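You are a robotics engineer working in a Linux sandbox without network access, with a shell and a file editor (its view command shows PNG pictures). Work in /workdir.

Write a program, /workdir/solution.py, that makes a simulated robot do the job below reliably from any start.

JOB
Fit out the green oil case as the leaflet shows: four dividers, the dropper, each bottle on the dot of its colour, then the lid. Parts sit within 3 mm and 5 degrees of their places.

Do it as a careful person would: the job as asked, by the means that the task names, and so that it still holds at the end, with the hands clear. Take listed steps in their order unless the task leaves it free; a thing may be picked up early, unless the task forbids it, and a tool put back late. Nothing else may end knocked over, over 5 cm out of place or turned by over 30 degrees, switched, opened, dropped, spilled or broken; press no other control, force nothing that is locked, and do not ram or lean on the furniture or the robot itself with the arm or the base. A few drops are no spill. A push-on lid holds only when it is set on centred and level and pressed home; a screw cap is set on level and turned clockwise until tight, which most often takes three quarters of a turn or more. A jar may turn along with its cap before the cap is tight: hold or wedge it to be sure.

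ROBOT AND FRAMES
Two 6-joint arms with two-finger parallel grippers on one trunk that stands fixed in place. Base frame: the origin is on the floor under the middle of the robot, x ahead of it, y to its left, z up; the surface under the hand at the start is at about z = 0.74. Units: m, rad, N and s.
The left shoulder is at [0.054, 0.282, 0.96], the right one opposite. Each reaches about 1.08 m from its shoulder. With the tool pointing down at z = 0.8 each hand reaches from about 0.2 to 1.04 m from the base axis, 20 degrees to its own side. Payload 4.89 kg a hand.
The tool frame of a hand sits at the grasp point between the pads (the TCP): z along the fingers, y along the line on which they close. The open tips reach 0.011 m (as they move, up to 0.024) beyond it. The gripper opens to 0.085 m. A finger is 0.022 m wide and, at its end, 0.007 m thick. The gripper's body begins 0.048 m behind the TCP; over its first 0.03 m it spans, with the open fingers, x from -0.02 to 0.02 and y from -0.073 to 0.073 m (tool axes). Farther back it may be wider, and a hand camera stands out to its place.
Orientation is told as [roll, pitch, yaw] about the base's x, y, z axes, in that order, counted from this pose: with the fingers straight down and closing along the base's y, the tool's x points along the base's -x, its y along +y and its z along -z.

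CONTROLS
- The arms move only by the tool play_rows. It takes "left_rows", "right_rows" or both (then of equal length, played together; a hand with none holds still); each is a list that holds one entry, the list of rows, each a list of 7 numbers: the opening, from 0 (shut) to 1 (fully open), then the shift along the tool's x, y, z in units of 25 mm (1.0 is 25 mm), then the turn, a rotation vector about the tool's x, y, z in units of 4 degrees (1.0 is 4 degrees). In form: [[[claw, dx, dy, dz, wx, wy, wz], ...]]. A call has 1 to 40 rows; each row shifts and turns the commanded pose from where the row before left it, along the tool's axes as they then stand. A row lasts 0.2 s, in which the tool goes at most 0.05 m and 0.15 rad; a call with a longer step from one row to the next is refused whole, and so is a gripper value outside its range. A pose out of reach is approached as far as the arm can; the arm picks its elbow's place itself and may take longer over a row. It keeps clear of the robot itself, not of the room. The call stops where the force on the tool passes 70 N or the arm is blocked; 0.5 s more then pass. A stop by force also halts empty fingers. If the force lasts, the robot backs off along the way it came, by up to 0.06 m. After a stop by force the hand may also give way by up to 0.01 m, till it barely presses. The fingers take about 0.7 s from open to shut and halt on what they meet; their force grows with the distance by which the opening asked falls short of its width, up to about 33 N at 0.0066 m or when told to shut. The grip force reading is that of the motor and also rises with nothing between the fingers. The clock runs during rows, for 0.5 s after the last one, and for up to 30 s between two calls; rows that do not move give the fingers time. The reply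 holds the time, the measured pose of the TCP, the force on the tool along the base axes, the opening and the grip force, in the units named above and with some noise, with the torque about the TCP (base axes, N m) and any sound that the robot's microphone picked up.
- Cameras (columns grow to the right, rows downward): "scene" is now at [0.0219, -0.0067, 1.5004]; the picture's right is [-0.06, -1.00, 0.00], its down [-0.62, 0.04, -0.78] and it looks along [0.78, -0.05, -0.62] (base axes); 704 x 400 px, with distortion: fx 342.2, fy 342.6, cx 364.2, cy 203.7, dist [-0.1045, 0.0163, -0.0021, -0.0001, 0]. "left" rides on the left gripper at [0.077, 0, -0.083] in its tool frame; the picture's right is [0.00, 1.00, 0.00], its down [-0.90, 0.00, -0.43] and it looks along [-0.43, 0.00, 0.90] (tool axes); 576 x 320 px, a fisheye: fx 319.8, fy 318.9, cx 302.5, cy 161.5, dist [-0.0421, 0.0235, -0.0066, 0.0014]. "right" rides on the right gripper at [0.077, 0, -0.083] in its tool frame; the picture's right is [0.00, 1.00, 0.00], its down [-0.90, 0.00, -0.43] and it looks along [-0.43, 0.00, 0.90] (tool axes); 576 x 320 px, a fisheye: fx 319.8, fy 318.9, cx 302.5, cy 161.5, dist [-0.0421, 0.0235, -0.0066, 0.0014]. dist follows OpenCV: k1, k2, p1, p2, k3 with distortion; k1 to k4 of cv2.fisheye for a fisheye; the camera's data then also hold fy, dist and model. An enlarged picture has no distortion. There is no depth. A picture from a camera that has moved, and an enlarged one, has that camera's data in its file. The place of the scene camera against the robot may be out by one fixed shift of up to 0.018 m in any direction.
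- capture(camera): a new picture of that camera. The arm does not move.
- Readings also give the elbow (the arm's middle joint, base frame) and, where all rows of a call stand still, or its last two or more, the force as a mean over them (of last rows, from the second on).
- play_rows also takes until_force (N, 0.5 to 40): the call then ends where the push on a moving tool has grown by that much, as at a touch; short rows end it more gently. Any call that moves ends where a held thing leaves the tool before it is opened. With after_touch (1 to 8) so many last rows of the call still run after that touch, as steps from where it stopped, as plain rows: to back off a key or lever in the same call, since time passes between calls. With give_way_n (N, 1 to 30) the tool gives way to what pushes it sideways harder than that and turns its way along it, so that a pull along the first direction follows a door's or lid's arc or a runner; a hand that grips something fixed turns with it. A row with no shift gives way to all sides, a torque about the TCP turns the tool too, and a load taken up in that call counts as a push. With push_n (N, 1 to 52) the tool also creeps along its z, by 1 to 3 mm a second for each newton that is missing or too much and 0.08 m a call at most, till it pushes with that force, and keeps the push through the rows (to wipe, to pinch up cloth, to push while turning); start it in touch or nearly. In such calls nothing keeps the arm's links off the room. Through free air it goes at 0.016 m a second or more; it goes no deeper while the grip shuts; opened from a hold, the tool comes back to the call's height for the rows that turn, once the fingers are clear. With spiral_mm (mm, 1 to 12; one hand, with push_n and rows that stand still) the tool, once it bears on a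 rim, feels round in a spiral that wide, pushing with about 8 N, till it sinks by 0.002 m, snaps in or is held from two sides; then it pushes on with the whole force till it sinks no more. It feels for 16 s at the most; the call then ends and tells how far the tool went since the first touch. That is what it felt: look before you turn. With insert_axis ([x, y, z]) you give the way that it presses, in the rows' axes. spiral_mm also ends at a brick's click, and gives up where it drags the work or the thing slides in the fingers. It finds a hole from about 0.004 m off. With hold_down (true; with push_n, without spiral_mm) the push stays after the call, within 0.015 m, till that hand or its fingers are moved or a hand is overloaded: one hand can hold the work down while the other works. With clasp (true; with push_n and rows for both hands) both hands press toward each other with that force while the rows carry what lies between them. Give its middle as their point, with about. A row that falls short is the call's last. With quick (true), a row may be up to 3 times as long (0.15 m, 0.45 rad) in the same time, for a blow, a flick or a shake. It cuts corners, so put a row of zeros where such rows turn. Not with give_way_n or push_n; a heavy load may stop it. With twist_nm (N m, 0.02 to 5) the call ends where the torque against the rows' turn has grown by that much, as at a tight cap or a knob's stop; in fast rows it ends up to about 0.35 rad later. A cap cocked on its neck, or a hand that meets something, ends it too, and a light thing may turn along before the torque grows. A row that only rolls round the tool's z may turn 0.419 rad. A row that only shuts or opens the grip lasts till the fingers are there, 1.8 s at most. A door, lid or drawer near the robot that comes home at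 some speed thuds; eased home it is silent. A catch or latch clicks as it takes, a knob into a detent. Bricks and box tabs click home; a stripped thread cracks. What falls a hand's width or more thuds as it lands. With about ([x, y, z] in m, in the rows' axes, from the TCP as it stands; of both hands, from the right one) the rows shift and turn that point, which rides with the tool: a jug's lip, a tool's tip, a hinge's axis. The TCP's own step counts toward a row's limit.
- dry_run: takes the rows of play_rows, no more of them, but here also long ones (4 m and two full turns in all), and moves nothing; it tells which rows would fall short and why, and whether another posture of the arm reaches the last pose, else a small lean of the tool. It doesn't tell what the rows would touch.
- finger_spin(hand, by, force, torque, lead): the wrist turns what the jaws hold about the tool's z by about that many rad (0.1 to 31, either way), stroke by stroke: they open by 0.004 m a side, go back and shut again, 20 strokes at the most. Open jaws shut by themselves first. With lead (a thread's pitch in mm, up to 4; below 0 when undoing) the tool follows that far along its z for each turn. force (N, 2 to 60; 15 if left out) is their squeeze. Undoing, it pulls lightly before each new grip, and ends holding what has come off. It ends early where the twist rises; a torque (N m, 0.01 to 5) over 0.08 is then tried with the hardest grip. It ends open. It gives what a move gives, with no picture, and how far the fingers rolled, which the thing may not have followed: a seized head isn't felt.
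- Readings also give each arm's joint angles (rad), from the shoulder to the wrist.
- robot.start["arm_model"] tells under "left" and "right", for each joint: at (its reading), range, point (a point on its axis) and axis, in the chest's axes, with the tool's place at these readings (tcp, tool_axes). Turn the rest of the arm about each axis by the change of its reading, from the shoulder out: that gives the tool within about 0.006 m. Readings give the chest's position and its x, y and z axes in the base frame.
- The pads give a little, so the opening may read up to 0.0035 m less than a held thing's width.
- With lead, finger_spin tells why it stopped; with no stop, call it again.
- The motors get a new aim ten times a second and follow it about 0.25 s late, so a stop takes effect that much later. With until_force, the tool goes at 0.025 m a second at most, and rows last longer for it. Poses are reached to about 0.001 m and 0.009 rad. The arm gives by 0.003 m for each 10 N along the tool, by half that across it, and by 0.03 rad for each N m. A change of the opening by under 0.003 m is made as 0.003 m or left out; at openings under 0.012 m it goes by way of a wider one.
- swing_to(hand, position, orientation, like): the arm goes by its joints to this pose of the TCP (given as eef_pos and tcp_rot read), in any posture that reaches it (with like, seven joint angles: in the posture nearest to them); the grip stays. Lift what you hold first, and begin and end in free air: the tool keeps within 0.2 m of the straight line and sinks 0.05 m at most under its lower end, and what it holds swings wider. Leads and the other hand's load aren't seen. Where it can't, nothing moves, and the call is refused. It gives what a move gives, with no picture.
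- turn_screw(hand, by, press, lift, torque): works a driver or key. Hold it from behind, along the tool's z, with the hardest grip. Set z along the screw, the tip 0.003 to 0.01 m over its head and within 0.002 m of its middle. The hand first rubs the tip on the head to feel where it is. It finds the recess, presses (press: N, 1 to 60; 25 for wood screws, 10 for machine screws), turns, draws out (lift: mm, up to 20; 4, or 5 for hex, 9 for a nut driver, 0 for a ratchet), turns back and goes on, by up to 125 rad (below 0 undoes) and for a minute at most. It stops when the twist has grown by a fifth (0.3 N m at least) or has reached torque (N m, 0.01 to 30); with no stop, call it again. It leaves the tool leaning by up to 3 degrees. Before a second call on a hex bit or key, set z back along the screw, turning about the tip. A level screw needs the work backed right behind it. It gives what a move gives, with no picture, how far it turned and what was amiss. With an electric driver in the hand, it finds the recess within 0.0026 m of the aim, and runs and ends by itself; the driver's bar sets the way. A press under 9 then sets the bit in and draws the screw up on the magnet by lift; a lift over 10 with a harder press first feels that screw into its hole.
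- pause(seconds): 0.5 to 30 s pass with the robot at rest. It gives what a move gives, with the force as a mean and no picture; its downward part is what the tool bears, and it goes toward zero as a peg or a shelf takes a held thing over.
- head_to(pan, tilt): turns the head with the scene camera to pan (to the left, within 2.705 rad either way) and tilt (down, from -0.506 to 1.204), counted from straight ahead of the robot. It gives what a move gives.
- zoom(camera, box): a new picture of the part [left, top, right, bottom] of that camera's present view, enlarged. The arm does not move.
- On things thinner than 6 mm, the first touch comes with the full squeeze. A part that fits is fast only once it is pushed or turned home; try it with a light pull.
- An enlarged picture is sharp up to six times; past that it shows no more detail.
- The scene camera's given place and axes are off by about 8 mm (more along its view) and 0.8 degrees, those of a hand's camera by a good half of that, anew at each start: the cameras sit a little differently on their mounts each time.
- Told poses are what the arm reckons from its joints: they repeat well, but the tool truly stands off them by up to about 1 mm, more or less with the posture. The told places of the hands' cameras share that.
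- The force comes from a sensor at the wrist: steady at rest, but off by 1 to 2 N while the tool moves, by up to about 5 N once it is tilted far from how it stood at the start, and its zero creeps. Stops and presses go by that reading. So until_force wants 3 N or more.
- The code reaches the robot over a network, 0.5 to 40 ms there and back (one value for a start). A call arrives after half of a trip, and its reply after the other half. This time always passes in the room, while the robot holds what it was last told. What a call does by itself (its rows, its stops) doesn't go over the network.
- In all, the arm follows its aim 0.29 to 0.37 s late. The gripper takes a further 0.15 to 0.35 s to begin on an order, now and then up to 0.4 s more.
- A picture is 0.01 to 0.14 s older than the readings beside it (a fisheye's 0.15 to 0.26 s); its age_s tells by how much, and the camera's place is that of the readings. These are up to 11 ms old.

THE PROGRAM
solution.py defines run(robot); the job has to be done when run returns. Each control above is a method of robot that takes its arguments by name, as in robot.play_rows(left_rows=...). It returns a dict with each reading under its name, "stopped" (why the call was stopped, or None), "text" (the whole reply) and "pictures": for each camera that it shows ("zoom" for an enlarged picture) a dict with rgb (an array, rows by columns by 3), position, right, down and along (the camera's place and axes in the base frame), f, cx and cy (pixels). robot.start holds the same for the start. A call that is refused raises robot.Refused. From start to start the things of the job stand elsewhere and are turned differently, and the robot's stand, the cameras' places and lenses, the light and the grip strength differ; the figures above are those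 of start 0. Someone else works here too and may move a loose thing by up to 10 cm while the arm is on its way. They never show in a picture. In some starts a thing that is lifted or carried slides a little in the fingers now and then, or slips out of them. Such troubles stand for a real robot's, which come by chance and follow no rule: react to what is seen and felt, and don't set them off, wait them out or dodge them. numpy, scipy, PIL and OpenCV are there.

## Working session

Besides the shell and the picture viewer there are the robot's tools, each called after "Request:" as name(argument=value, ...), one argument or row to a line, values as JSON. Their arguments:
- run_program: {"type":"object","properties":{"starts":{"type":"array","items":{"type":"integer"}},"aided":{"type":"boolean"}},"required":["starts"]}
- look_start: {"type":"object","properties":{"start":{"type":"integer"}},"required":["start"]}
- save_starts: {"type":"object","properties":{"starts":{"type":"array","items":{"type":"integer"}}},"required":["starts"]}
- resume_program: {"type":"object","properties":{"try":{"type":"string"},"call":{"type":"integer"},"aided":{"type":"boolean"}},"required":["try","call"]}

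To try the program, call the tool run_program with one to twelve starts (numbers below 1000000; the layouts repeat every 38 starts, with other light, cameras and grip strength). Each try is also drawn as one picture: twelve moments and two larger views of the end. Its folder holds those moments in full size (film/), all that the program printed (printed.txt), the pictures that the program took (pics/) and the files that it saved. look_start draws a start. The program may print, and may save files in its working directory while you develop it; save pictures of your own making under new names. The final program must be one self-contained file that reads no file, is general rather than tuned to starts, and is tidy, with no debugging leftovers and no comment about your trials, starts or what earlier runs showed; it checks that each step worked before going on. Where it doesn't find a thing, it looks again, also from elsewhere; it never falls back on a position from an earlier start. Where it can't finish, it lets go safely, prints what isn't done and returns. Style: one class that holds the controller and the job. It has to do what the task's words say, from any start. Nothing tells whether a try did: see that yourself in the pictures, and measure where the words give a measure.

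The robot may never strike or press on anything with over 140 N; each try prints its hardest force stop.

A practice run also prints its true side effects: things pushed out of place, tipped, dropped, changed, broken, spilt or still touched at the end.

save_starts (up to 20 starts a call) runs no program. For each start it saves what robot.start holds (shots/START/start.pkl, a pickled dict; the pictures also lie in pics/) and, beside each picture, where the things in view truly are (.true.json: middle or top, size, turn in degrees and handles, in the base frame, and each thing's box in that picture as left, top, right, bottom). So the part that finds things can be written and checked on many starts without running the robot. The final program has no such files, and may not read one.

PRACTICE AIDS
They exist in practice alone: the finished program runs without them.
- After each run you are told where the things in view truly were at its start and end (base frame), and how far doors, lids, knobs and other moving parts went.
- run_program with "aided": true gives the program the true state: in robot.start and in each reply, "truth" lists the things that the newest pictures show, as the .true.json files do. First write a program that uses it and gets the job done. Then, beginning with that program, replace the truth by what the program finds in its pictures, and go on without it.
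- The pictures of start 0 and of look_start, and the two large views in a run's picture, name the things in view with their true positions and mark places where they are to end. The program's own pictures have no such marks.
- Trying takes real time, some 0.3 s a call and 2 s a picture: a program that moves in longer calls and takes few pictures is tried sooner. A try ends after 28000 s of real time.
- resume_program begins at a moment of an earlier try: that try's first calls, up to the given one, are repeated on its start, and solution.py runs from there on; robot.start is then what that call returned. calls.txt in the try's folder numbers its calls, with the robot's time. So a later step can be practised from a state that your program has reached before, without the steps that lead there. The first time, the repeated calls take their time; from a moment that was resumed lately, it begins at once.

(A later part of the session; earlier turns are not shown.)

Request:
run_program(
  starts=[0,1,3,5,6,13],
  aided=true,
)

```text
start 0: the program ran to its end; ended at 1255 s after 734 calls; force stops 0; side effects: none; picture: runs/022_start0/film.png
truly, at the start (base frame, m): oil case middle [0.833, -0.025, 0.764], turned -144.0 degrees; pale divider middle [0.769, 0.259, 0.763], turned -93.0 degrees; dark divider middle [0.823, 0.256, 0.763], turned -93.0 degrees; pale divider middle [0.742, 0.26, 0.763], turned -93.0 degrees; dark divider middle [0.796, 0.257, 0.763], turned -93.0 degrees; glass dropper middle [0.974, -0.424, 0.756], turned 79.0 degrees; lavender bottle middle [0.863, -0.139, 0.753], turned -6.0 degrees; eucalyptus bottle middle [0.746, -0.309, 0.777], turned -171.0 degrees; tea tree bottle middle [0.949, -0.38, 0.777], turned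 -113.0 degrees; peppermint bottle middle [0.641, -0.26, 0.77], turned 43.0 degrees; lemon bottle middle [0.888, -0.426, 0.777], turned -40.0 degrees; mandarin bottle middle [0.833, -0.294, 0.777], turned 139.0 degrees; clove bottle middle [0.686, -0.406, 0.77], turned 13.0 degrees; geranium bottle middle [1.05, -0.337, 0.752], turned 86.0 degrees; frankincense bottle middle [0.995, -0.222, 0.777], turned 122.0 degrees; oil case lid middle [0.927, 0.328, 0.78], turned -176.0 degrees
truly, at the end (base frame, m): oil case middle [0.638, 0.003, 0.764], turned -146.0 degrees; pale divider middle [0.59, -0.351, 0.755], turned -180.0 degrees; dark divider middle [0.822, 0.256, 0.763], turned -93.0 degrees; pale divider middle [0.633, 0.032, 0.766], turned -113.0 degrees; dark divider middle [0.795, 0.257, 0.763], turned -93.0 degrees; glass dropper middle [0.974, -0.424, 0.756], turned 79.0 degrees; lavender bottle middle [0.863, -0.139, 0.753], turned -6.0 degrees; eucalyptus bottle middle [0.746, -0.309, 0.777], turned -171.0 degrees; tea tree bottle middle [0.949, -0.38, 0.777], turned -113.0 degrees; peppermint bottle middle [0.641, -0.26, 0.77], turned 43.0 degrees; lemon bottle middle [0.888, -0.426, 0.777], turned -40.0 degrees; mandarin bottle middle [0.833, -0.294, 0.777], turned 139.0 degrees; clove bottle middle [0.686, -0.406, 0.77], turned 13.0 degrees; geranium bottle middle [1.05, -0.337, 0.752], turned 86.0 degrees; frankincense bottle middle [0.995, -0.222, 0.777], turned 122.0 degrees; oil case lid middle [0.926, 0.328, 0.78], turned -176.0 degrees
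Not in place: pale divider, pale divider, dark divider, dark divider, dropper, teal bottle, blue bottle, purple bottle, orange bottle, yellow bottle, green bottle, white bottle, pink bottle, red bottle, lid. Last trouble: the pale divider came to a stop 19 mm above its seat.

start 1: the program ran to its end; ended at 1388 s after 754 calls; force stops 0; side effects: none; picture: runs/022_start1/film.png
truly, at the start (base frame, m): oil case middle [0.814, -0.043, 0.764], turned 91.0 degrees; pale divider middle [0.727, 0.199, 0.763], turned -94.0 degrees; dark divider middle [0.781, 0.195, 0.763], turned -94.0 degrees; pale divider middle [0.7, 0.201, 0.763], turned -94.0 degrees; dark divider middle [0.754, 0.197, 0.763], turned -94.0 degrees; glass dropper middle [0.961, -0.35, 0.748], turned 6.0 degrees; lavender bottle middle [0.96, -0.237, 0.77], turned 173.0 degrees; eucalyptus bottle middle [0.609, -0.253, 0.77], turned -112.0 degrees; tea tree bottle middle [0.942, -0.432, 0.777], turned -79.0 degrees; peppermint bottle middle [0.691, -0.383, 0.777], turned -154.0 degrees; lemon bottle middle [0.895, -0.186, 0.77], turned 116.0 degrees; mandarin bottle middle [0.848, -0.292, 0.777], turned 72.0 degrees; clove bottle middle [0.708, -0.171, 0.752], turned 180.0 degrees; geranium bottle middle [0.848, -0.372, 0.777], turned -44.0 degrees; frankincense bottle middle [0.893, -0.408, 0.777], turned 95.0 degrees; oil case lid middle [0.886, 0.269, 0.78], turned 90.0 degrees
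truly, at the end (base frame, m): oil case middle [0.596, -0.028, 0.764], turned 109.0 degrees; pale divider middle [0.619, -0.033, 0.761], turned -71.0 degrees; dark divider middle [0.587, 0.359, 0.755], turned 0.0 degrees; pale divider middle [0.581, -0.045, 0.761], turned -71.0 degrees; dark divider middle [0.564, -0.025, 0.784], turned -92.0 degrees; glass dropper middle [0.961, -0.35, 0.748], turned 6.0 degrees; lavender bottle middle [0.96, -0.237, 0.77], turned 173.0 degrees; eucalyptus bottle middle [0.609, -0.253, 0.77], turned -112.0 degrees; tea tree bottle middle [0.942, -0.432, 0.777], turned -79.0 degrees; peppermint bottle middle [0.691, -0.383, 0.777], turned -154.0 degrees; lemon bottle middle [0.895, -0.186, 0.77], turned 116.0 degrees; mandarin bottle middle [0.848, -0.292, 0.777], turned 72.0 degrees; clove bottle middle [0.708, -0.171, 0.752], turned 180.0 degrees; geranium bottle middle [0.848, -0.372, 0.777], turned -44.0 degrees; frankincense bottle middle [0.893, -0.408, 0.777], turned 95.0 degrees; oil case lid middle [0.887, 0.269, 0.78], turned 91.0 degrees
Not in place: dark divider, dark divider, dropper, teal bottle, blue bottle, purple bottle, orange bottle, yellow bottle, green bottle, white bottle, pink bottle, red bottle, lid. Last trouble: the dark divider could not be measured.

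start 3: the program ran to its end; ended at 1326 s after 711 calls; force stops 0; side effects: none; picture: runs/022_start3/film.png
truly, at the start (base frame, m): oil case middle [0.785, -0.039, 0.764], turned 114.0 degrees; pale divider middle [0.739, 0.247, 0.763], turned -90.0 degrees; dark divider middle [0.793, 0.247, 0.763], turned -90.0 degrees; pale divider middle [0.712, 0.247, 0.763], turned -90.0 degrees; dark divider middle [0.766, 0.247, 0.763], turned -90.0 degrees; glass dropper middle [0.822, -0.325, 0.764], turned -23.0 degrees; lavender bottle middle [0.793, -0.17, 0.752], turned 0.0 degrees; eucalyptus bottle middle [0.692, -0.241, 0.777], turned 121.0 degrees; tea tree bottle middle [0.91, -0.154, 0.752], turned -179.0 degrees; peppermint bottle middle [0.738, -0.454, 0.77], turned -163.0 degrees; lemon bottle middle [0.938, -0.439, 0.777], turned -115.0 degrees; mandarin bottle middle [0.928, -0.283, 0.777], turned -57.0 degrees; clove bottle middle [0.582, -0.218, 0.77], turned 63.0 degrees; geranium bottle middle [0.852, -0.186, 0.77], turned -68.0 degrees; frankincense bottle middle [0.992, -0.315, 0.753], turned -90.0 degrees; oil case lid middle [0.934, 0.274, 0.78], turned -93.0 degrees
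truly, at the end (base frame, m): oil case middle [0.632, 0.002, 0.764], turned 114.0 degrees; pale divider middle [0.655, -0.001, 0.761], turned 114.0 degrees; dark divider middle [0.644, -0.026, 0.761], turned 24.0 degrees; pale divider middle [0.619, -0.017, 0.761], turned -66.0 degrees; dark divider middle [0.63, 0.007, 0.761], turned 24.0 degrees; glass dropper middle [0.61, 0.054, 0.786], turned -66.0 degrees; lavender bottle middle [0.793, -0.17, 0.752], turned 0.0 degrees; eucalyptus bottle middle [0.692, -0.241, 0.777], turned 121.0 degrees; tea tree bottle middle [0.91, -0.154, 0.752], turned -179.0 degrees; peppermint bottle middle [0.738, -0.454, 0.77], turned -163.0 degrees; lemon bottle middle [0.938, -0.439, 0.777], turned -115.0 degrees; mandarin bottle middle [0.928, -0.283, 0.777], turned -57.0 degrees; clove bottle middle [0.582, -0.218, 0.77], turned 63.0 degrees; geranium bottle middle [0.852, -0.186, 0.77], turned -68.0 degrees; frankincense bottle middle [0.992, -0.315, 0.753], turned -90.0 degrees; oil case lid middle [0.934, 0.274, 0.78], turned -93.0 degrees
Not in place: teal bottle, blue bottle, purple bottle, orange bottle, yellow bottle, green bottle, white bottle, pink bottle, red bottle, lid. Last trouble: the dropper slipped out of the fingers.

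start 5: the program ran to its end; ended at 1340 s after 722 calls; force stops 0; side effects: none; picture: runs/022_start5/film.png
truly, at the start (base frame, m): oil case middle [0.863, 0.016, 0.764], turned 171.0 degrees; pale divider middle [0.726, 0.263, 0.763], turned -91.0 degrees; dark divider middle [0.78, 0.262, 0.763], turned -91.0 degrees; pale divider middle [0.699, 0.263, 0.763], turned -91.0 degrees; dark divider middle [0.753, 0.263, 0.763], turned -91.0 degrees; glass dropper middle [0.818, -0.148, 0.757], turned 178.0 degrees; lavender bottle middle [0.848, -0.305, 0.777], turned -119.0 degrees; eucalyptus bottle middle [0.705, -0.37, 0.777], turned -105.0 degrees; tea tree bottle middle [0.926, -0.42, 0.752], turned 179.0 degrees; peppermint bottle middle [0.611, -0.229, 0.77], turned 113.0 degrees; lemon bottle middle [0.858, -0.164, 0.777], turned 128.0 degrees; mandarin bottle middle [0.996, -0.331, 0.752], turned -89.0 degrees; clove bottle middle [0.694, -0.303, 0.777], turned -12.0 degrees; geranium bottle middle [0.774, -0.196, 0.777], turned -167.0 degrees; frankincense bottle middle [0.939, -0.258, 0.777], turned 6.0 degrees; oil case lid middle [0.905, 0.342, 0.78], turned -151.0 degrees
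truly, at the end (base frame, m): oil case middle [0.633, 0.001, 0.764], turned 160.0 degrees; pale divider middle [0.651, 0.016, 0.761], turned 160.0 degrees; dark divider middle [0.844, 0.251, 0.749], turned -91.0 degrees; pale divider middle [0.637, -0.022, 0.761], turned -20.0 degrees; dark divider middle [0.626, -0.007, 0.779], turned -91.0 degrees; glass dropper middle [0.818, -0.148, 0.757], turned 178.0 degrees; lavender bottle middle [0.848, -0.305, 0.777], turned -119.0 degrees; eucalyptus bottle middle [0.705, -0.37, 0.777], turned -105.0 degrees; tea tree bottle middle [0.926, -0.42, 0.752], turned 179.0 degrees; peppermint bottle middle [0.611, -0.229, 0.77], turned 113.0 degrees; lemon bottle middle [0.858, -0.164, 0.777], turned 128.0 degrees; mandarin bottle middle [0.996, -0.331, 0.752], turned -89.0 degrees; clove bottle middle [0.694, -0.303, 0.777], turned -12.0 degrees; geranium bottle middle [0.774, -0.196, 0.777], turned -167.0 degrees; frankincense bottle middle [0.939, -0.258, 0.777], turned 6.0 degrees; oil case lid middle [0.933, 0.343, 0.78], turned -149.0 degrees
Not in place: dark divider, dark divider, dropper, teal bottle, blue bottle, purple bottle, orange bottle, yellow bottle, green bottle, white bottle, pink bottle, red bottle, lid. Last trouble: the dark divider is nowhere to be seen.

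start 6: the program ran to its end; ended at 844 s after 442 calls; force stops 0; side effects: none; picture: runs/022_start6/film.png
truly, at the start (base frame, m): oil case middle [0.802, -0.113, 0.764], turned 146.0 degrees; pale divider middle [0.72, 0.248, 0.763], turned -95.0 degrees; dark divider middle [0.774, 0.243, 0.763], turned -95.0 degrees; pale divider middle [0.693, 0.25, 0.763], turned -95.0 degrees; dark divider middle [0.747, 0.245, 0.763], turned -95.0 degrees; glass dropper middle [0.732, -0.473, 0.756], turned -32.0 degrees; lavender bottle middle [0.99, -0.361, 0.753], turned -93.0 degrees; eucalyptus bottle middle [0.632, -0.432, 0.752], turned 88.0 degrees; tea tree bottle middle [0.856, -0.212, 0.752], turned 147.0 degrees; peppermint bottle middle [0.637, -0.293, 0.77], turned -96.0 degrees; lemon bottle middle [0.852, -0.34, 0.777], turned 2.0 degrees; mandarin bottle middle [0.925, -0.459, 0.777], turned -155.0 degrees; clove bottle middle [0.697, -0.334, 0.777], turned 48.0 degrees; geranium bottle middle [0.812, -0.44, 0.777], turned 147.0 degrees; frankincense bottle middle [0.821, -0.503, 0.77], turned 155.0 degrees; oil case lid middle [0.884, 0.234, 0.78], turned 178.0 degrees
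truly, at the end (base frame, m): oil case middle [0.631, -0.011, 0.764], turned 148.0 degrees; pale divider middle [0.652, 0.0, 0.761], turned -32.0 degrees; dark divider middle [0.656, -0.027, 0.761], turned -122.0 degrees; pale divider middle [0.63, -0.034, 0.761], turned -32.0 degrees; dark divider middle [0.626, -0.008, 0.761], turned 58.0 degrees; glass dropper middle [0.582, 0.02, 0.786], turned -32.0 degrees; lavender bottle middle [0.99, -0.361, 0.753], turned -93.0 degrees; eucalyptus bottle middle [0.632, -0.432, 0.752], turned 88.0 degrees; tea tree bottle middle [0.856, -0.212, 0.752], turned 147.0 degrees; peppermint bottle middle [0.637, -0.293, 0.77], turned -96.0 degrees; lemon bottle middle [0.852, -0.34, 0.777], turned 2.0 degrees; mandarin bottle middle [0.925, -0.459, 0.777], turned -155.0 degrees; clove bottle middle [0.697, -0.334, 0.777], turned 48.0 degrees; geranium bottle middle [0.812, -0.44, 0.777], turned 147.0 degrees; frankincense bottle middle [0.821, -0.503, 0.77], turned 155.0 degrees; oil case lid middle [0.882, 0.235, 0.78], turned 178.0 degrees
Not in place: teal bottle, blue bottle, purple bottle, orange bottle, yellow bottle, green bottle, white bottle, pink bottle, red bottle, lid. Last trouble: the dropper slipped out of the fingers.

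start 13: the program ran to its end; ended at 1490 s after 768 calls; force stops 0; side effects: none; picture: runs/022_start13/film.png
truly, at the start (base frame, m): oil case middle [0.847, -0.013, 0.764], turned -10.0 degrees; pale divider middle [0.724, 0.291, 0.763], turned -100.0 degrees; dark divider middle [0.777, 0.282, 0.763], turned -100.0 degrees; pale divider middle [0.697, 0.296, 0.763], turned -100.0 degrees; dark divider middle [0.75, 0.287, 0.763], turned -100.0 degrees; glass dropper middle [0.758, -0.33, 0.756], turned 160.0 degrees; lavender bottle middle [0.815, -0.305, 0.777], turned -115.0 degrees; eucalyptus bottle middle [0.7, -0.103, 0.753], turned 178.0 degrees; tea tree bottle middle [0.805, -0.137, 0.77], turned 149.0 degrees; peppermint bottle middle [0.636, -0.194, 0.752], turned -92.0 degrees; lemon bottle middle [1.002, -0.216, 0.752], turned -94.0 degrees; mandarin bottle middle [0.815, -0.185, 0.777], turned -100.0 degrees; clove bottle middle [0.655, -0.27, 0.752], turned -89.0 degrees; geranium bottle middle [0.928, -0.168, 0.777], turned 61.0 degrees; frankincense bottle middle [0.9, -0.377, 0.777], turned -34.0 degrees; oil case lid middle [0.872, 0.264, 0.78], turned -100.0 degrees
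truly, at the end (base frame, m): oil case middle [0.545, 0.006, 0.764], turned -34.0 degrees; pale divider middle [0.524, -0.003, 0.761], turned 146.0 degrees; dark divider middle [0.724, -0.071, 0.742], turned -124.0 degrees; pale divider middle [0.546, 0.03, 0.761], turned -34.0 degrees; dark divider middle [0.549, 0.003, 0.761], turned 56.0 degrees; glass dropper middle [0.762, -0.361, 0.756], turned 167.0 degrees; lavender bottle middle [0.814, -0.329, 0.777], turned -107.0 degrees; eucalyptus bottle middle [0.545, -0.146, 0.753], turned 13.0 degrees; tea tree bottle middle [0.805, -0.137, 0.77], turned 149.0 degrees; peppermint bottle middle [0.635, -0.195, 0.752], turned -92.0 degrees; lemon bottle middle [1.002, -0.216, 0.752], turned -94.0 degrees; mandarin bottle middle [0.798, -0.21, 0.777], turned -92.0 degrees; clove bottle middle [0.645, -0.273, 0.752], turned -83.0 degrees; geranium bottle middle [0.908, -0.178, 0.777], turned 69.0 degrees; frankincense bottle middle [0.908, -0.389, 0.777], turned -26.0 degrees; oil case lid middle [0.588, 0.441, 0.772], turned -60.0 degrees
Not in place: dark divider, dropper, teal bottle, blue bottle, purple bottle, orange bottle, yellow bottle, green bottle, white bottle, pink bottle, red bottle, lid. Last trouble: the dark divider could not be measured.
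```

```bash
cd /workdir; cat > dev/lv.sh <<'E'
#!/bin/bash
# lv.sh RUN [from] [n]: medium view of a log
grep -nvE '^ +(track|align)|\] (plan|inspect|take|seat|leave|obstacle) ' /workdir/runs/*$1/log.txt | awk -F: -v a=${2:-30} '$1>=a' | sed -E 's/ cpu[0-9]+//; s/ +/ /g; s/ divider//g' | cut -c1-${W:-135} | head -${3:-70}
E
chmod +x dev/lv.sh; dev/lv.sh 022_start0 36 95
```

```text
37: search case #158 ok s0.72 c0.80 n1515 at(0.633 0.001 0.764) err(-0.9 -1.0 -0.2) tilt 0.1/0 dyaw 0.2
38:[67 t145] install pale
40: search pale #167 ok s0.89 c1.00 n507 at(0.741 0.261 0.762) err(-1.2 0.9 -1.0) tilt 0.4/0 dyaw -0.1
46: move cost 88 seat
48: way left cost 77+30 open 13 lean -0 w 3 q (-2 42 87 0 0 -89)
51: DROP pale 1.0
52: TROUBLE 84 the pale slipped out of the fingers
53:[84 t179] install pale
55: [84 t179] find pale
56: search pale: none
57: search pale: none
58: search pale: none
59: TROUBLE 110 the pale is nowhere to be seen
60:[110 t223] install pale
62: [110 t223] find pale
63: search pale #213 ok s0.60 c0.81 n257 at(0.686 0.033 0.800) err(39.7 -4.2 32.0) !! tilt 22.5/100 dyaw 58.0
64: search pale #221 ok s0.50 c0.88 n420 at(0.686 0.038 0.792) err(39.7 1.2 23.8) !! tilt 22.5/100 dyaw 60.0
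65: [118 t238] find pale
66: search pale #228 ok s0.52 c0.82 n368 at(0.681 0.049 0.789) err(34.7 12.2 20.9) !! tilt 31.2/100 dyaw 51.9
67: search pale: none
68: search pale: none
69: TROUBLE 144 the pale is nowhere to be seen
70:[144 t281] install pale
72: [144 t281] find pale
73: search pale #254 ok s0.66 c0.62 n352 at(0.696 0.027 0.792) err(49.7 -10.3 24.2) !! tilt 46.0/100 dyaw 75.3
74: search pale #261 ok s0.55 c0.88 n148 at(0.689 0.049 0.767) err(43.2 11.9 -1.1) !! tilt 18.3/100 dyaw 62.6
75: [152 t296] find pale
76: search pale: none
77: search pale: none
78: TROUBLE 174 the pale is nowhere to be seen
79:[174 t331] install pale
81: search pale #286 ok s0.89 c0.98 n506 at(0.767 0.260 0.762) err(-1.1 0.6 -0.9) tilt 0.4/0 dyaw -0.1
87: move cost 42 seat
89: way left cost 32+30 open 13 lean -0 w 3 q (-2 45 82 0 0 -89)
92: DROP pale 0.65
93: TROUBLE 191 the pale slipped out of the fingers
94:[191 t366] install pale
96: [191 t366] find pale
97: search pale #304 ok s0.89 c1.00 n663 at(0.612 0.133 0.755) err(-1.1 0.6 -1.4) tilt 98.4/101 dyaw -0.1
98: search pale #315 ok s0.89 c1.00 n552 at(0.612 0.132 0.756) err(-1.2 0.4 -0.5) tilt 99.6/101 dyaw 0.2
101: move cost 86 seat
103: way left cost 11+55 open 53 lean -180 w 30 q (-6 34 108 0 -12 -88)
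106: TROUBLE 207 the pale slipped out of the fingers
107:[207 t398] install pale
109: [207 t398] find pale
110: search pale: none
111: search pale #336 ok s0.53 c0.99 n230 at(0.467 0.544 0.746) err(150.9 163.7 -226.5) !! tilt 78.4/175 dyaw 4.1
112: STOP stopped in row 4 (left hand): the held thing left the tool; the commanded pose is now the measured one
113: SOUND 223 heard: thud
114: TROUBLE 223 the arm was stopped on its way
115:[223 t424] install pale
117: [223 t424] find pale
118: search pale #345 ok s0.84 c1.00 n674 at(0.635 0.265 0.743) err(-2.0 0.5 1.8) tilt 88.5/90 dyaw 0.4
119: search pale #355 ok s0.94 c1.00 n411 at(0.635 0.266 0.742) err(-1.7 0.7 1.0) tilt 91.2/90 dyaw 0.6
122: move cost 77 seat
124: way left cost 2+55 open 53 lean -180 w 30 q (-1 37 101 -0 0 -20)
127: [238 t451] hand_over left
128: held #364 s0.87 c0.98 n465 slip (0.0 0.9 1.1) (1.3 0.0 -0.4) at(0.620 -0.001 0.919) err(-1.2 0.3 -2.3) tilt 43.6/44 dyaw 0.6
129: held #372 s0.88 c0.98 n428 slip (0.1 -1.1 -0.2) (-0.0 0.1 0.0) at(0.620 -0.001 0.920) err(-1.2 -0.2 -1.3) tilt 43.7/44 dyaw 0.4
132: held #378 s0.80 c1.00 n285 slip (-0.4 -1.5 -0.0) (0.5 -0.3 0.2) at(0.632 0.025 0.838) err(-0.2 -0.4 0.0) tilt 1.0/1 dyaw 0.1
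134: touch 20.4 (0.0 -0.2 -0.4)
135: TROUBLE 260 the pale came to a stop 20 mm above its seat
138: held #388 s0.82 c0.99 n292 slip (-0.0 -0.3 -0.3) (0.1 0.1 0.1) at(0.632 0.024 0.841) err(-0.7 -0.8 -0.5) tilt 0.2/0 dyaw -0.0
140: touch 21.1 (-0.4 -0.7 0.8)
141: TROUBLE 268 the pale came to a stop 21 mm above its seat
144: held #396 s0.82 c0.99 n282 slip (0.0 0.4 0.3) (0.1 -0.2 -0.0) at(0.631 0.024 0.840) err(-0.9 -0.5 0.0) tilt 0.2/0 dyaw -0.0
146: touch 32.5 (0.4 -0.4 0.2)
147: TROUBLE 277 the pale came to a stop 33 mm above its seat
148:[277 t506] put_down right
150: touch 2.6 (0.1 -0.2 0.9)
151:[281 t516] install pale
153: [281 t516] find pale
154: search pale: none
155: search pale: none
156: TROUBLE 303 the pale is nowhere to be seen
157:[303 t551] install pale
159: [303 t551] find pale
160: search pale: none
161: search pale: none
162: TROUBLE 325 the pale is nowhere to be seen
163:[325 t586] install pale
165: [325 t586] find pale
166: search pale: none
167: search pale: none
168: TROUBLE 347 the pale is nowhere to be seen
169:[347 t620] install pale
171: [347 t620] find pale
172: search pale: none
173: search pale: none
174: TROUBLE 369 the pale is nowhere to be seen
175:[369 t654] install pale
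177: search pale #486 ok s0.88 c1.00 n454 at(0.606 0.244 0.755) err(-1.5 0.6 0.1) tilt 0.6/0 dyaw -0.1
180: move cost 19 seat
182: way left cost 6+30 open 21 lean 15 w 3 q (-1 33 102 13 -7 -30)
187: held #503 s0.82 c1.00 n312 slip (-0.5 0.2 1.3) (0.1 -0.6 -0.2) at(0.632 0.024 0.839) err(-0.8 0.9 -1.8) tilt 0.6/0 dyaw 0.2
```

```bash
cd /workdir; dev/lv.sh 022_start1 36 400 | grep -E 'DROP|TROUBLE|push|hand_over|way|SEATED|put_down|STOP|!!|to\(' | cut -c1-125 | head -90
```

```text
50: way left cost 33+30 open 13 lean -0 w 3 q (-8 39 92 -0 0 86)
53: DROP pale 0.65
54: TROUBLE 82 the pale slipped out of the fingers
64: way left cost 13+55 open 53 lean -180 w 30 q (-7 35 106 8 -25 -71)
67: [99 t209] hand_over left
76: check #218 pale SEATED s0.89 c0.95 n377 off (-0.0 0.3 -0.1) 0.2deg at(0.582 -0.045 0.761) err(0.7 -0.2 -0.3) tilt 0.1/0 d
87: way left cost 33+30 open 13 lean -0 w 3 q (-7 42 87 -0 0 86)
90: DROP pale 0.65
92: TROUBLE 140 the pale slipped out of the fingers
103: way left cost 82+30 open 13 lean -15 w 3 q (-15 41 95 -7 -13 63)
112: check #263 pale SEATED s0.90 c0.98 n365 off (-0.1 -0.3 -0.1) 0.5deg at(0.620 -0.031 0.761) err(0.5 1.2 -0.3) tilt 0.6/0 
122: way left cost 33+30 open 13 lean -0 w 3 q (-7 45 81 -0 0 -93)
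125: DROP dark 1.0
126: TROUBLE 184 the dark slipped out of the fingers
131: search dark #288 ok s0.54 c0.64 n305 at(0.648 -0.195 0.789) err(81.1 -171.5 5.7) !! tilt 137.9/73 dyaw 1.0
132: search dark #302 ok s0.42 c1.00 n487 at(1.169 0.231 0.766) err(386.7 35.6 2.7) !! tilt 134.8/0 dyaw 4.5
135: search dark #320 ok s0.65 c0.65 n610 at(1.180 0.275 0.754) err(397.8 80.2 -9.0) !! tilt 52.1/0 dyaw 0.7
138: search dark #347 ok s0.53 c1.00 n143 at(0.578 -0.028 0.754) err(11.4 -3.8 -29.5) !! tilt 142.8/73 dyaw -3.0
139: search dark #355 ok s0.52 c0.90 n459 at(1.182 0.241 0.754) err(400.1 45.8 -9.0) !! tilt 50.5/0 dyaw 2.7
141: TROUBLE 250 the dark could not be measured
145: search dark #366 ok s0.65 c1.00 n143 at(0.576 -0.055 0.757) err(9.1 -31.3 -25.9) !! tilt 87.3/73 dyaw 22.0
146: search dark #373 ok s0.47 c0.87 n616 at(0.546 -0.020 0.800) err(-20.5 3.7 16.6) !! tilt 50.8/73 dyaw 21.2
147: search dark #382 ok s0.48 c0.75 n383 at(0.613 -0.025 0.767) err(45.8 -1.2 -16.3) !! tilt 4.8/73 dyaw 22.0
149: search dark #396 ok s0.47 c0.98 n270 at(0.567 -0.029 0.769) err(0.1 -5.1 -14.4) !! tilt 42.5/73 dyaw -3.6
150: search dark #403 ok s0.44 c0.96 n579 at(1.169 0.285 0.764) err(387.3 89.7 0.5) !! tilt 52.5/0 dyaw 5.7
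151: search dark #409 ok s0.49 c0.78 n390 at(1.168 0.286 0.760) err(386.4 90.8 -3.5) !! tilt 54.8/0 dyaw 14.2
153: search dark #425 ok s0.44 c0.65 n550 at(0.535 -0.033 0.795) err(-31.7 -9.4 11.7) !! tilt 70.2/73 dyaw 5.8
154: search dark #434 ok s0.55 c0.90 n393 at(1.181 0.228 0.755) err(398.6 33.1 -7.9) !! tilt 49.9/0 dyaw 3.1
156: TROUBLE 330 the dark could not be measured
160: search dark #453 ok s0.47 c1.00 n296 at(0.566 -0.028 0.772) err(-1.4 -4.0 -11.2) !! tilt 45.5/73 dyaw 0.4
161: search dark #467 ok s0.45 c0.95 n456 at(1.184 0.287 0.754) err(402.2 91.8 -9.2) !! tilt 125.5/0 dyaw 8.8
164: search dark #487 ok s0.47 c1.00 n196 at(0.577 -0.028 0.759) err(9.7 -3.6 -24.1) !! tilt 43.1/73 dyaw 1.6
165: search dark #496 ok s0.43 c0.94 n584 at(1.188 0.265 0.753) err(405.6 70.3 -10.5) !! tilt 60.9/0 dyaw 5.8
168: search dark #508 ok s0.52 c1.00 n261 at(0.569 -0.027 0.767) err(2.4 -3.5 -16.0) !! tilt 46.0/73 dyaw 1.3
169: search dark #514 ok s0.52 c0.93 n418 at(1.184 0.218 0.755) err(401.8 22.5 -8.5) !! tilt 133.0/0 dyaw 7.3
171: TROUBLE 411 the dark could not be measured
180: way left cost 33+30 open 13 lean -0 w 3 q (-7 48 75 -0 0 87)
183: DROP dark 0.35
185: TROUBLE 427 the dark slipped out of the fingers
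196: way right cost 14+30 open 21 lean -15 w 3 q (24 53 69 -8 13 -59)
204: TROUBLE 454 the dark came to a stop 34 mm above its seat
212: TROUBLE 466 the dark came to a stop 36 mm above its seat
220: TROUBLE 477 the dark came to a stop 36 mm above its seat
221:[477 t891] put_down right
232: way right cost 5+60 open 21 lean -0 w 3 q (16 59 55 0 1 -14)
240: TROUBLE 501 the dark came to a stop 35 mm above its seat
246: TROUBLE 510 the dark came to a stop 36 mm above its seat
254: TROUBLE 521 the dark came to a stop 36 mm above its seat
255:[521 t957] put_down right
266: way left cost 20+30 open 21 lean 15 w 3 q (-28 67 42 -7 13 123)
274: TROUBLE 546 the dark came to a stop 34 mm above its seat
280: TROUBLE 555 the dark came to a stop 34 mm above its seat
286: TROUBLE 563 the dark came to a stop 34 mm above its seat
287:[563 t1033] put_down left
293: search dark #687 ok s0.61 c1.00 n157 at(0.574 -0.027 0.756) err(10.1 -2.4 -27.9) !! tilt 37.6/71 dyaw -5.6
294: search dark #692 ok s0.46 c0.66 n617 at(0.543 -0.033 0.801) err(-21.4 -7.5 16.7) !! tilt 136.5/71 dyaw 12.5
295: search dark #707 ok s0.43 c0.81 n495 at(0.609 -0.025 0.774) err(45.3 -0.3 -9.9) !! tilt 4.6/71 dyaw 22.3
297: search dark #714 ok s0.48 c0.69 n542 at(0.540 -0.031 0.786) err(-23.9 -5.6 1.5) !! tilt 75.0/71 dyaw 11.4
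298: search dark #720 ok s0.45 c0.65 n372 at(1.049 0.179 0.769) err(462.1 -179.9 14.0) !! tilt 6.7/0 dyaw 7.3
299: search dark #736 ok s0.63 c0.77 n99 at(1.166 0.201 0.760) err(579.4 -158.4 4.6) !! tilt 55.6/0 dyaw 83.7
302: TROUBLE 624 the dark could not be measured
306: search dark #753 ok s0.53 c1.00 n179 at(0.571 -0.022 0.764) err(7.3 2.8 -20.0) !! tilt 39.3/71 dyaw -11.7
307: search dark #764 ok s0.47 c0.88 n276 at(1.186 0.193 0.753) err(599.5 -166.0 -2.3) !! tilt 132.9/0 dyaw 87.7
308: search dark #772 ok s0.43 c0.68 n383 at(1.174 0.281 0.753) err(587.4 -77.9 -2.1) !! tilt 59.8/0 dyaw -83.9
310: search dark #787 ok s0.52 c1.00 n186 at(0.574 -0.023 0.761) err(10.1 1.7 -23.5) !! tilt 142.5/71 dyaw -3.2
312: TROUBLE 673 the dark is nowhere to be seen
316: search dark #801 ok s0.52 c0.97 n248 at(0.560 -0.030 0.774) err(-4.1 -4.7 -9.9) !! tilt 39.6/71 dyaw 0.9
317: search dark #817 ok s0.40 c0.98 n414 at(1.189 0.287 0.750) err(601.9 -72.1 -4.5) !! tilt 123.7/0 dyaw 88.1
318: search dark #828 ok s0.44 c0.63 n504 at(1.174 0.267 0.752) err(587.3 -91.6 -2.9) !! tilt 120.5/0 dyaw 86.6
321: search dark #845 ok s0.41 c0.77 n564 at(0.537 -0.022 0.803) err(-26.7 2.6 19.2) !! tilt 142.6/71 dyaw -8.8
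322: search dark #851 ok s0.40 c0.85 n532 at(0.608 -0.025 0.770) err(43.7 0.4 -13.8) !! tilt 6.7/71 dyaw 22.2
324: search dark #864 ok s0.58 c1.00 n179 at(0.565 -0.029 0.766) err(1.2 -4.3 -17.7) !! tilt 37.2/71 dyaw -2.4
325: search dark #876 ok s0.45 c1.00 n309 at(1.186 0.321 0.752) err(598.8 -38.2 -2.7) !! tilt 53.9/0 dyaw 88.3
327: TROUBLE 753 the dark could not be measured
```

```bash
cd /workdir; dev/lv.sh 022_start3 36 400 | grep -E 'DROP|TROUBLE|push|hand_over|way|SEATED|put_down|STOP|!!|to\(' | cut -c1-125 | head -80
```

```text
50: way left cost 77+30 open 13 lean -0 w 3 q (-4 39 92 0 0 86)
53: DROP pale 0.35
55: TROUBLE 84 the pale slipped out of the fingers
69: way left cost 11+30 open 21 lean -15 w 3 q (-6 38 98 -3 -14 76)
78: check #214 pale SEATED s0.85 c0.97 n366 off (0.1 -0.0 -0.0) 0.7deg at(0.621 -0.020 0.761) err(1.0 -0.5 -0.1) tilt 0.9/0 d
88: way left cost 77+30 open 13 lean -0 w 3 q (-3 42 87 0 0 87)
91: DROP pale 0.35
93: TROUBLE 129 the pale slipped out of the fingers
106: way left cost 11+55 open 53 lean -0 w 30 q (-13 46 81 2 8 78)
109: [146 t294] hand_over left
118: check #273 pale SEATED s0.89 c0.97 n375 off (0.2 0.2 -0.1) 0.3deg at(0.656 -0.003 0.761) err(-0.7 -0.5 -0.1) tilt 0.3/0 
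128: way left cost 77+30 open 13 lean -0 w 3 q (-3 45 81 -0 0 87)
131: DROP dark 1.0
132: TROUBLE 188 the dark slipped out of the fingers
136: search dark #285 ok s0.41 c1.00 n136 at(0.664 -0.056 0.759) err(55.4 -35.5 -21.3) !! tilt 38.9/92 dyaw -31.7
137: search dark #296 ok s0.49 c0.99 n703 at(0.613 -0.018 0.777) err(4.2 2.0 -3.3) !! tilt 10.3/92 dyaw 6.3
138: search dark #300 ok s0.40 c0.99 n699 at(0.545 -0.015 0.763) err(-64.4 4.8 -16.9) !! tilt 144.6/92 dyaw 63.3
139: search dark #315 ok s0.40 c0.92 n227 at(0.658 -0.060 0.789) err(49.2 -40.4 9.2) !! tilt 111.8/92 dyaw 71.8
141: search dark #320 ok s0.49 c1.00 n155 at(0.657 0.012 0.790) err(47.7 31.7 9.6) !! tilt 28.0/92 dyaw 53.9
142: search dark #328 ok s0.74 c1.00 n353 at(0.632 -0.020 0.752) err(23.5 -0.1 -28.4) !! tilt 90.1/92 dyaw 2.0
143: search dark #339 ok s0.49 c0.78 n230 at(0.681 0.017 0.776) err(71.9 36.7 -4.3) !! tilt 16.8/92 dyaw 56.4
145: search dark #348 ok s0.58 c1.00 n376 at(0.613 -0.007 0.766) err(4.3 12.8 -14.0) !! tilt 38.7/92 dyaw -7.1
146: search dark #357 ok s0.42 c0.97 n661 at(0.548 -0.039 0.772) err(-61.0 -19.1 -8.5) !! tilt 34.7/92 dyaw 61.1
147: search dark #374 ok s0.40 c0.94 n274 at(0.631 -0.006 0.790) err(22.3 14.2 9.9) !! tilt 74.2/92 dyaw 57.4
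148: TROUBLE 257 the dark could not be measured
152: search dark #381 ok s0.47 c0.94 n1144 at(0.634 -0.044 0.797) err(25.0 -23.9 17.2) !! tilt 95.5/92 dyaw -36.8
153: search dark #393 ok s0.45 c0.96 n653 at(0.538 -0.038 0.785) err(-71.0 -18.2 4.7) !! tilt 142.3/92 dyaw 66.9
154: search dark #404 ok s0.48 c0.60 n159 at(0.620 -0.013 0.763) err(11.3 6.6 -16.9) !! tilt 86.5/92 dyaw 0.2
156: search dark #414 ok s0.41 c1.00 n438 at(0.647 -0.049 0.754) err(37.8 -29.1 -25.7) !! tilt 87.6/92 dyaw -34.9
158: TROUBLE 305 the dark is nowhere to be seen
162: search dark #429 ok s0.74 c1.00 n560 at(0.619 -0.020 0.768) err(9.6 -0.1 -12.1) !! tilt 91.2/92 dyaw 0.9
163: search dark #445 ok s0.45 c0.97 n680 at(0.540 -0.022 0.771) err(-68.9 -1.6 -9.2) !! tilt 143.9/92 dyaw 65.0
164: search dark #450 ok s0.47 c0.95 n90 at(0.693 -0.063 0.774) err(84.3 -43.0 -5.5) !! tilt 9.6/92 dyaw 28.5
166: search dark #464 ok s0.50 c0.90 n399 at(0.576 -0.040 0.784) err(-32.6 -20.4 3.6) !! tilt 35.6/92 dyaw 0.2
167: search dark #467 ok s0.49 c0.97 n617 at(0.524 -0.018 0.791) err(-85.3 1.6 11.4) !! tilt 142.1/92 dyaw 67.0
168: search dark #483 ok s0.42 c1.00 n183 at(0.680 0.008 0.759) err(71.3 27.6 -21.4) !! tilt 37.8/92 dyaw 50.1
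170: search dark #487 ok s0.69 c0.99 n754 at(0.606 -0.020 0.782) err(-2.7 -0.1 2.4) !! tilt 91.8/92 dyaw 0.2
171: search dark #505 ok s0.42 c0.94 n677 at(0.545 -0.012 0.765) err(-64.4 7.6 -15.1) !! tilt 143.0/92 dyaw 64.6
173: TROUBLE 383 the dark could not be measured
182: way left cost 7+30 open 21 lean -0 w 3 q (-3 48 76 -0 0 87)
185: DROP dark 0.35
186: TROUBLE 400 the dark slipped out of the fingers
197: way left cost 11+55 open 54 lean -180 w 30 q (-12 49 76 -0 7 -89)
200: TROUBLE 417 the fingers did not get hold of the dark
212: way right cost 9+55 open 54 lean -0 w 30 q (21 65 45 -1 1 -49)
215: TROUBLE 437 the fingers did not get hold of the dark
224: way right cost 9+55 open 53 lean -180 w 30 q (22 64 47 0 -0 -44)
227: [450 t854] hand_over right
235: TROUBLE 472 the dark came to a stop 32 mm above its seat
243: TROUBLE 484 the dark came to a stop 32 mm above its seat
251: TROUBLE 496 the dark came to a stop 32 mm above its seat
252:[496 t921] put_down left
258: search dark #656 ok s0.53 c0.86 n1009 at(0.623 -0.000 0.797) err(14.2 19.5 17.3) !! tilt 8.6/92 dyaw 50.4
259: search dark #664 ok s0.41 c0.76 n679 at(0.565 -0.042 0.757) err(-43.5 -22.4 -23.4) !! tilt 33.8/92 dyaw 58.4
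260: search dark #675 ok s0.47 c0.82 n339 at(0.653 -0.045 0.764) err(43.9 -25.1 -15.6) !! tilt 90.4/92 dyaw -33.4
262: search dark #679 ok s0.74 c1.00 n362 at(0.631 -0.021 0.754) err(22.1 -0.9 -26.4) !! tilt 90.2/92 dyaw 1.7
263: search dark #685 ok s0.49 c0.65 n390 at(0.575 0.065 0.763) err(-33.6 84.6 -16.5) !! tilt 15.2/92 dyaw -35.8
266: search dark #707 ok s0.43 c0.95 n1090 at(0.642 -0.045 0.790) err(32.7 -24.7 9.9) !! tilt 78.9/92 dyaw -35.2
267: search dark #719 ok s0.42 c0.98 n568 at(0.564 -0.038 0.755) err(-44.9 -17.7 -25.2) !! tilt 34.0/92 dyaw 55.7
269: TROUBLE 578 the dark could not be measured
273: search dark #738 ok s0.59 c0.84 n388 at(0.606 -0.011 0.768) err(-2.6 8.9 -11.6) !! tilt 38.1/92 dyaw -5.4
274: search dark #747 ok s0.41 c0.99 n721 at(0.553 -0.026 0.759) err(-56.4 -6.3 -21.3) !! tilt 32.5/92 dyaw 59.8
282: way right cost 9+55 open 54 lean -180 w 30 q (23 35 97 2 -1 -35)
285: [617 t1144] hand_over right
294: check #796 dark SEATED s0.84 c0.99 n323 off (-0.4 0.7 -0.0) 0.2deg at(0.630 0.005 0.761) err(0.1 -0.5 0.0) tilt 0.3/0 dy
302: way left cost 5+30 open 21 lean -15 w 3 q (-3 27 126 -14 1 -3)
311: check #818 dark SEATED s0.92 c0.99 n304 off (-0.2 -0.2 -0.0) 0.3deg at(0.645 -0.027 0.761) err(1.3 -0.5 0.1) tilt 0.2/0 
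319: way right cost 12+34 open 34 lean 75 w 16 q (1 57 57 10 -10 114)
322: DROP dropper 1.0
323: TROUBLE 681 the dropper slipped out of the fingers
333: way left cost 27+30 open 29 lean -75 w 16 q (-21 46 73 20 -7 -83)
342: check #850 dropper SEATED s0.81 c1.00 n184 off (-0.1 -0.7 -0.1) 0.1deg at(0.610 0.053 0.786) err(-0.1 -0.8 -0.1) tilt 0.
```

```bash
cd /workdir; wc -l dev/src/*; ls dev; ls
```

```text
  159 dev/src/a_geo.py
  113 dev/src/b_models.py
  348 dev/src/c_vision.py
  109 dev/src/d1_things.py
  103 dev/src/d2_arm.py
  218 dev/src/e_ctl.py
  228 dev/src/f1_see.py
  146 dev/src/f2_plan.py
  313 dev/src/f3_act.py
    4 dev/src/g_run.py
 1741 total
an1.py
build.sh
c014.pkl
cal.pkl
cal0.npy
cfg.sh
col.pkl
col.py
col2.py
col3.py
col4.py
collect2.py
colours.pkl
core0.py
devwrap.py
dlog.py
ed.py
exp1.py
exp2.py
fing.pkl
fing.py
held
held.py
hs.py
hv.py
hyp.py
lf.py
lf2.py
lg.sh
lv.sh
m2.py
meas.py
mont.py
off.py
prof.py
prof2.py
prof3.py
py
q.py
res.pkl
resume.py
rp.py
src
stats.py
sv.py
svq.py
t1.py
t2.py
t3.py
t4.py
t5.py
truths.py
xlib.py
dev
pics
runs
shots
solution.py
start0
view
```

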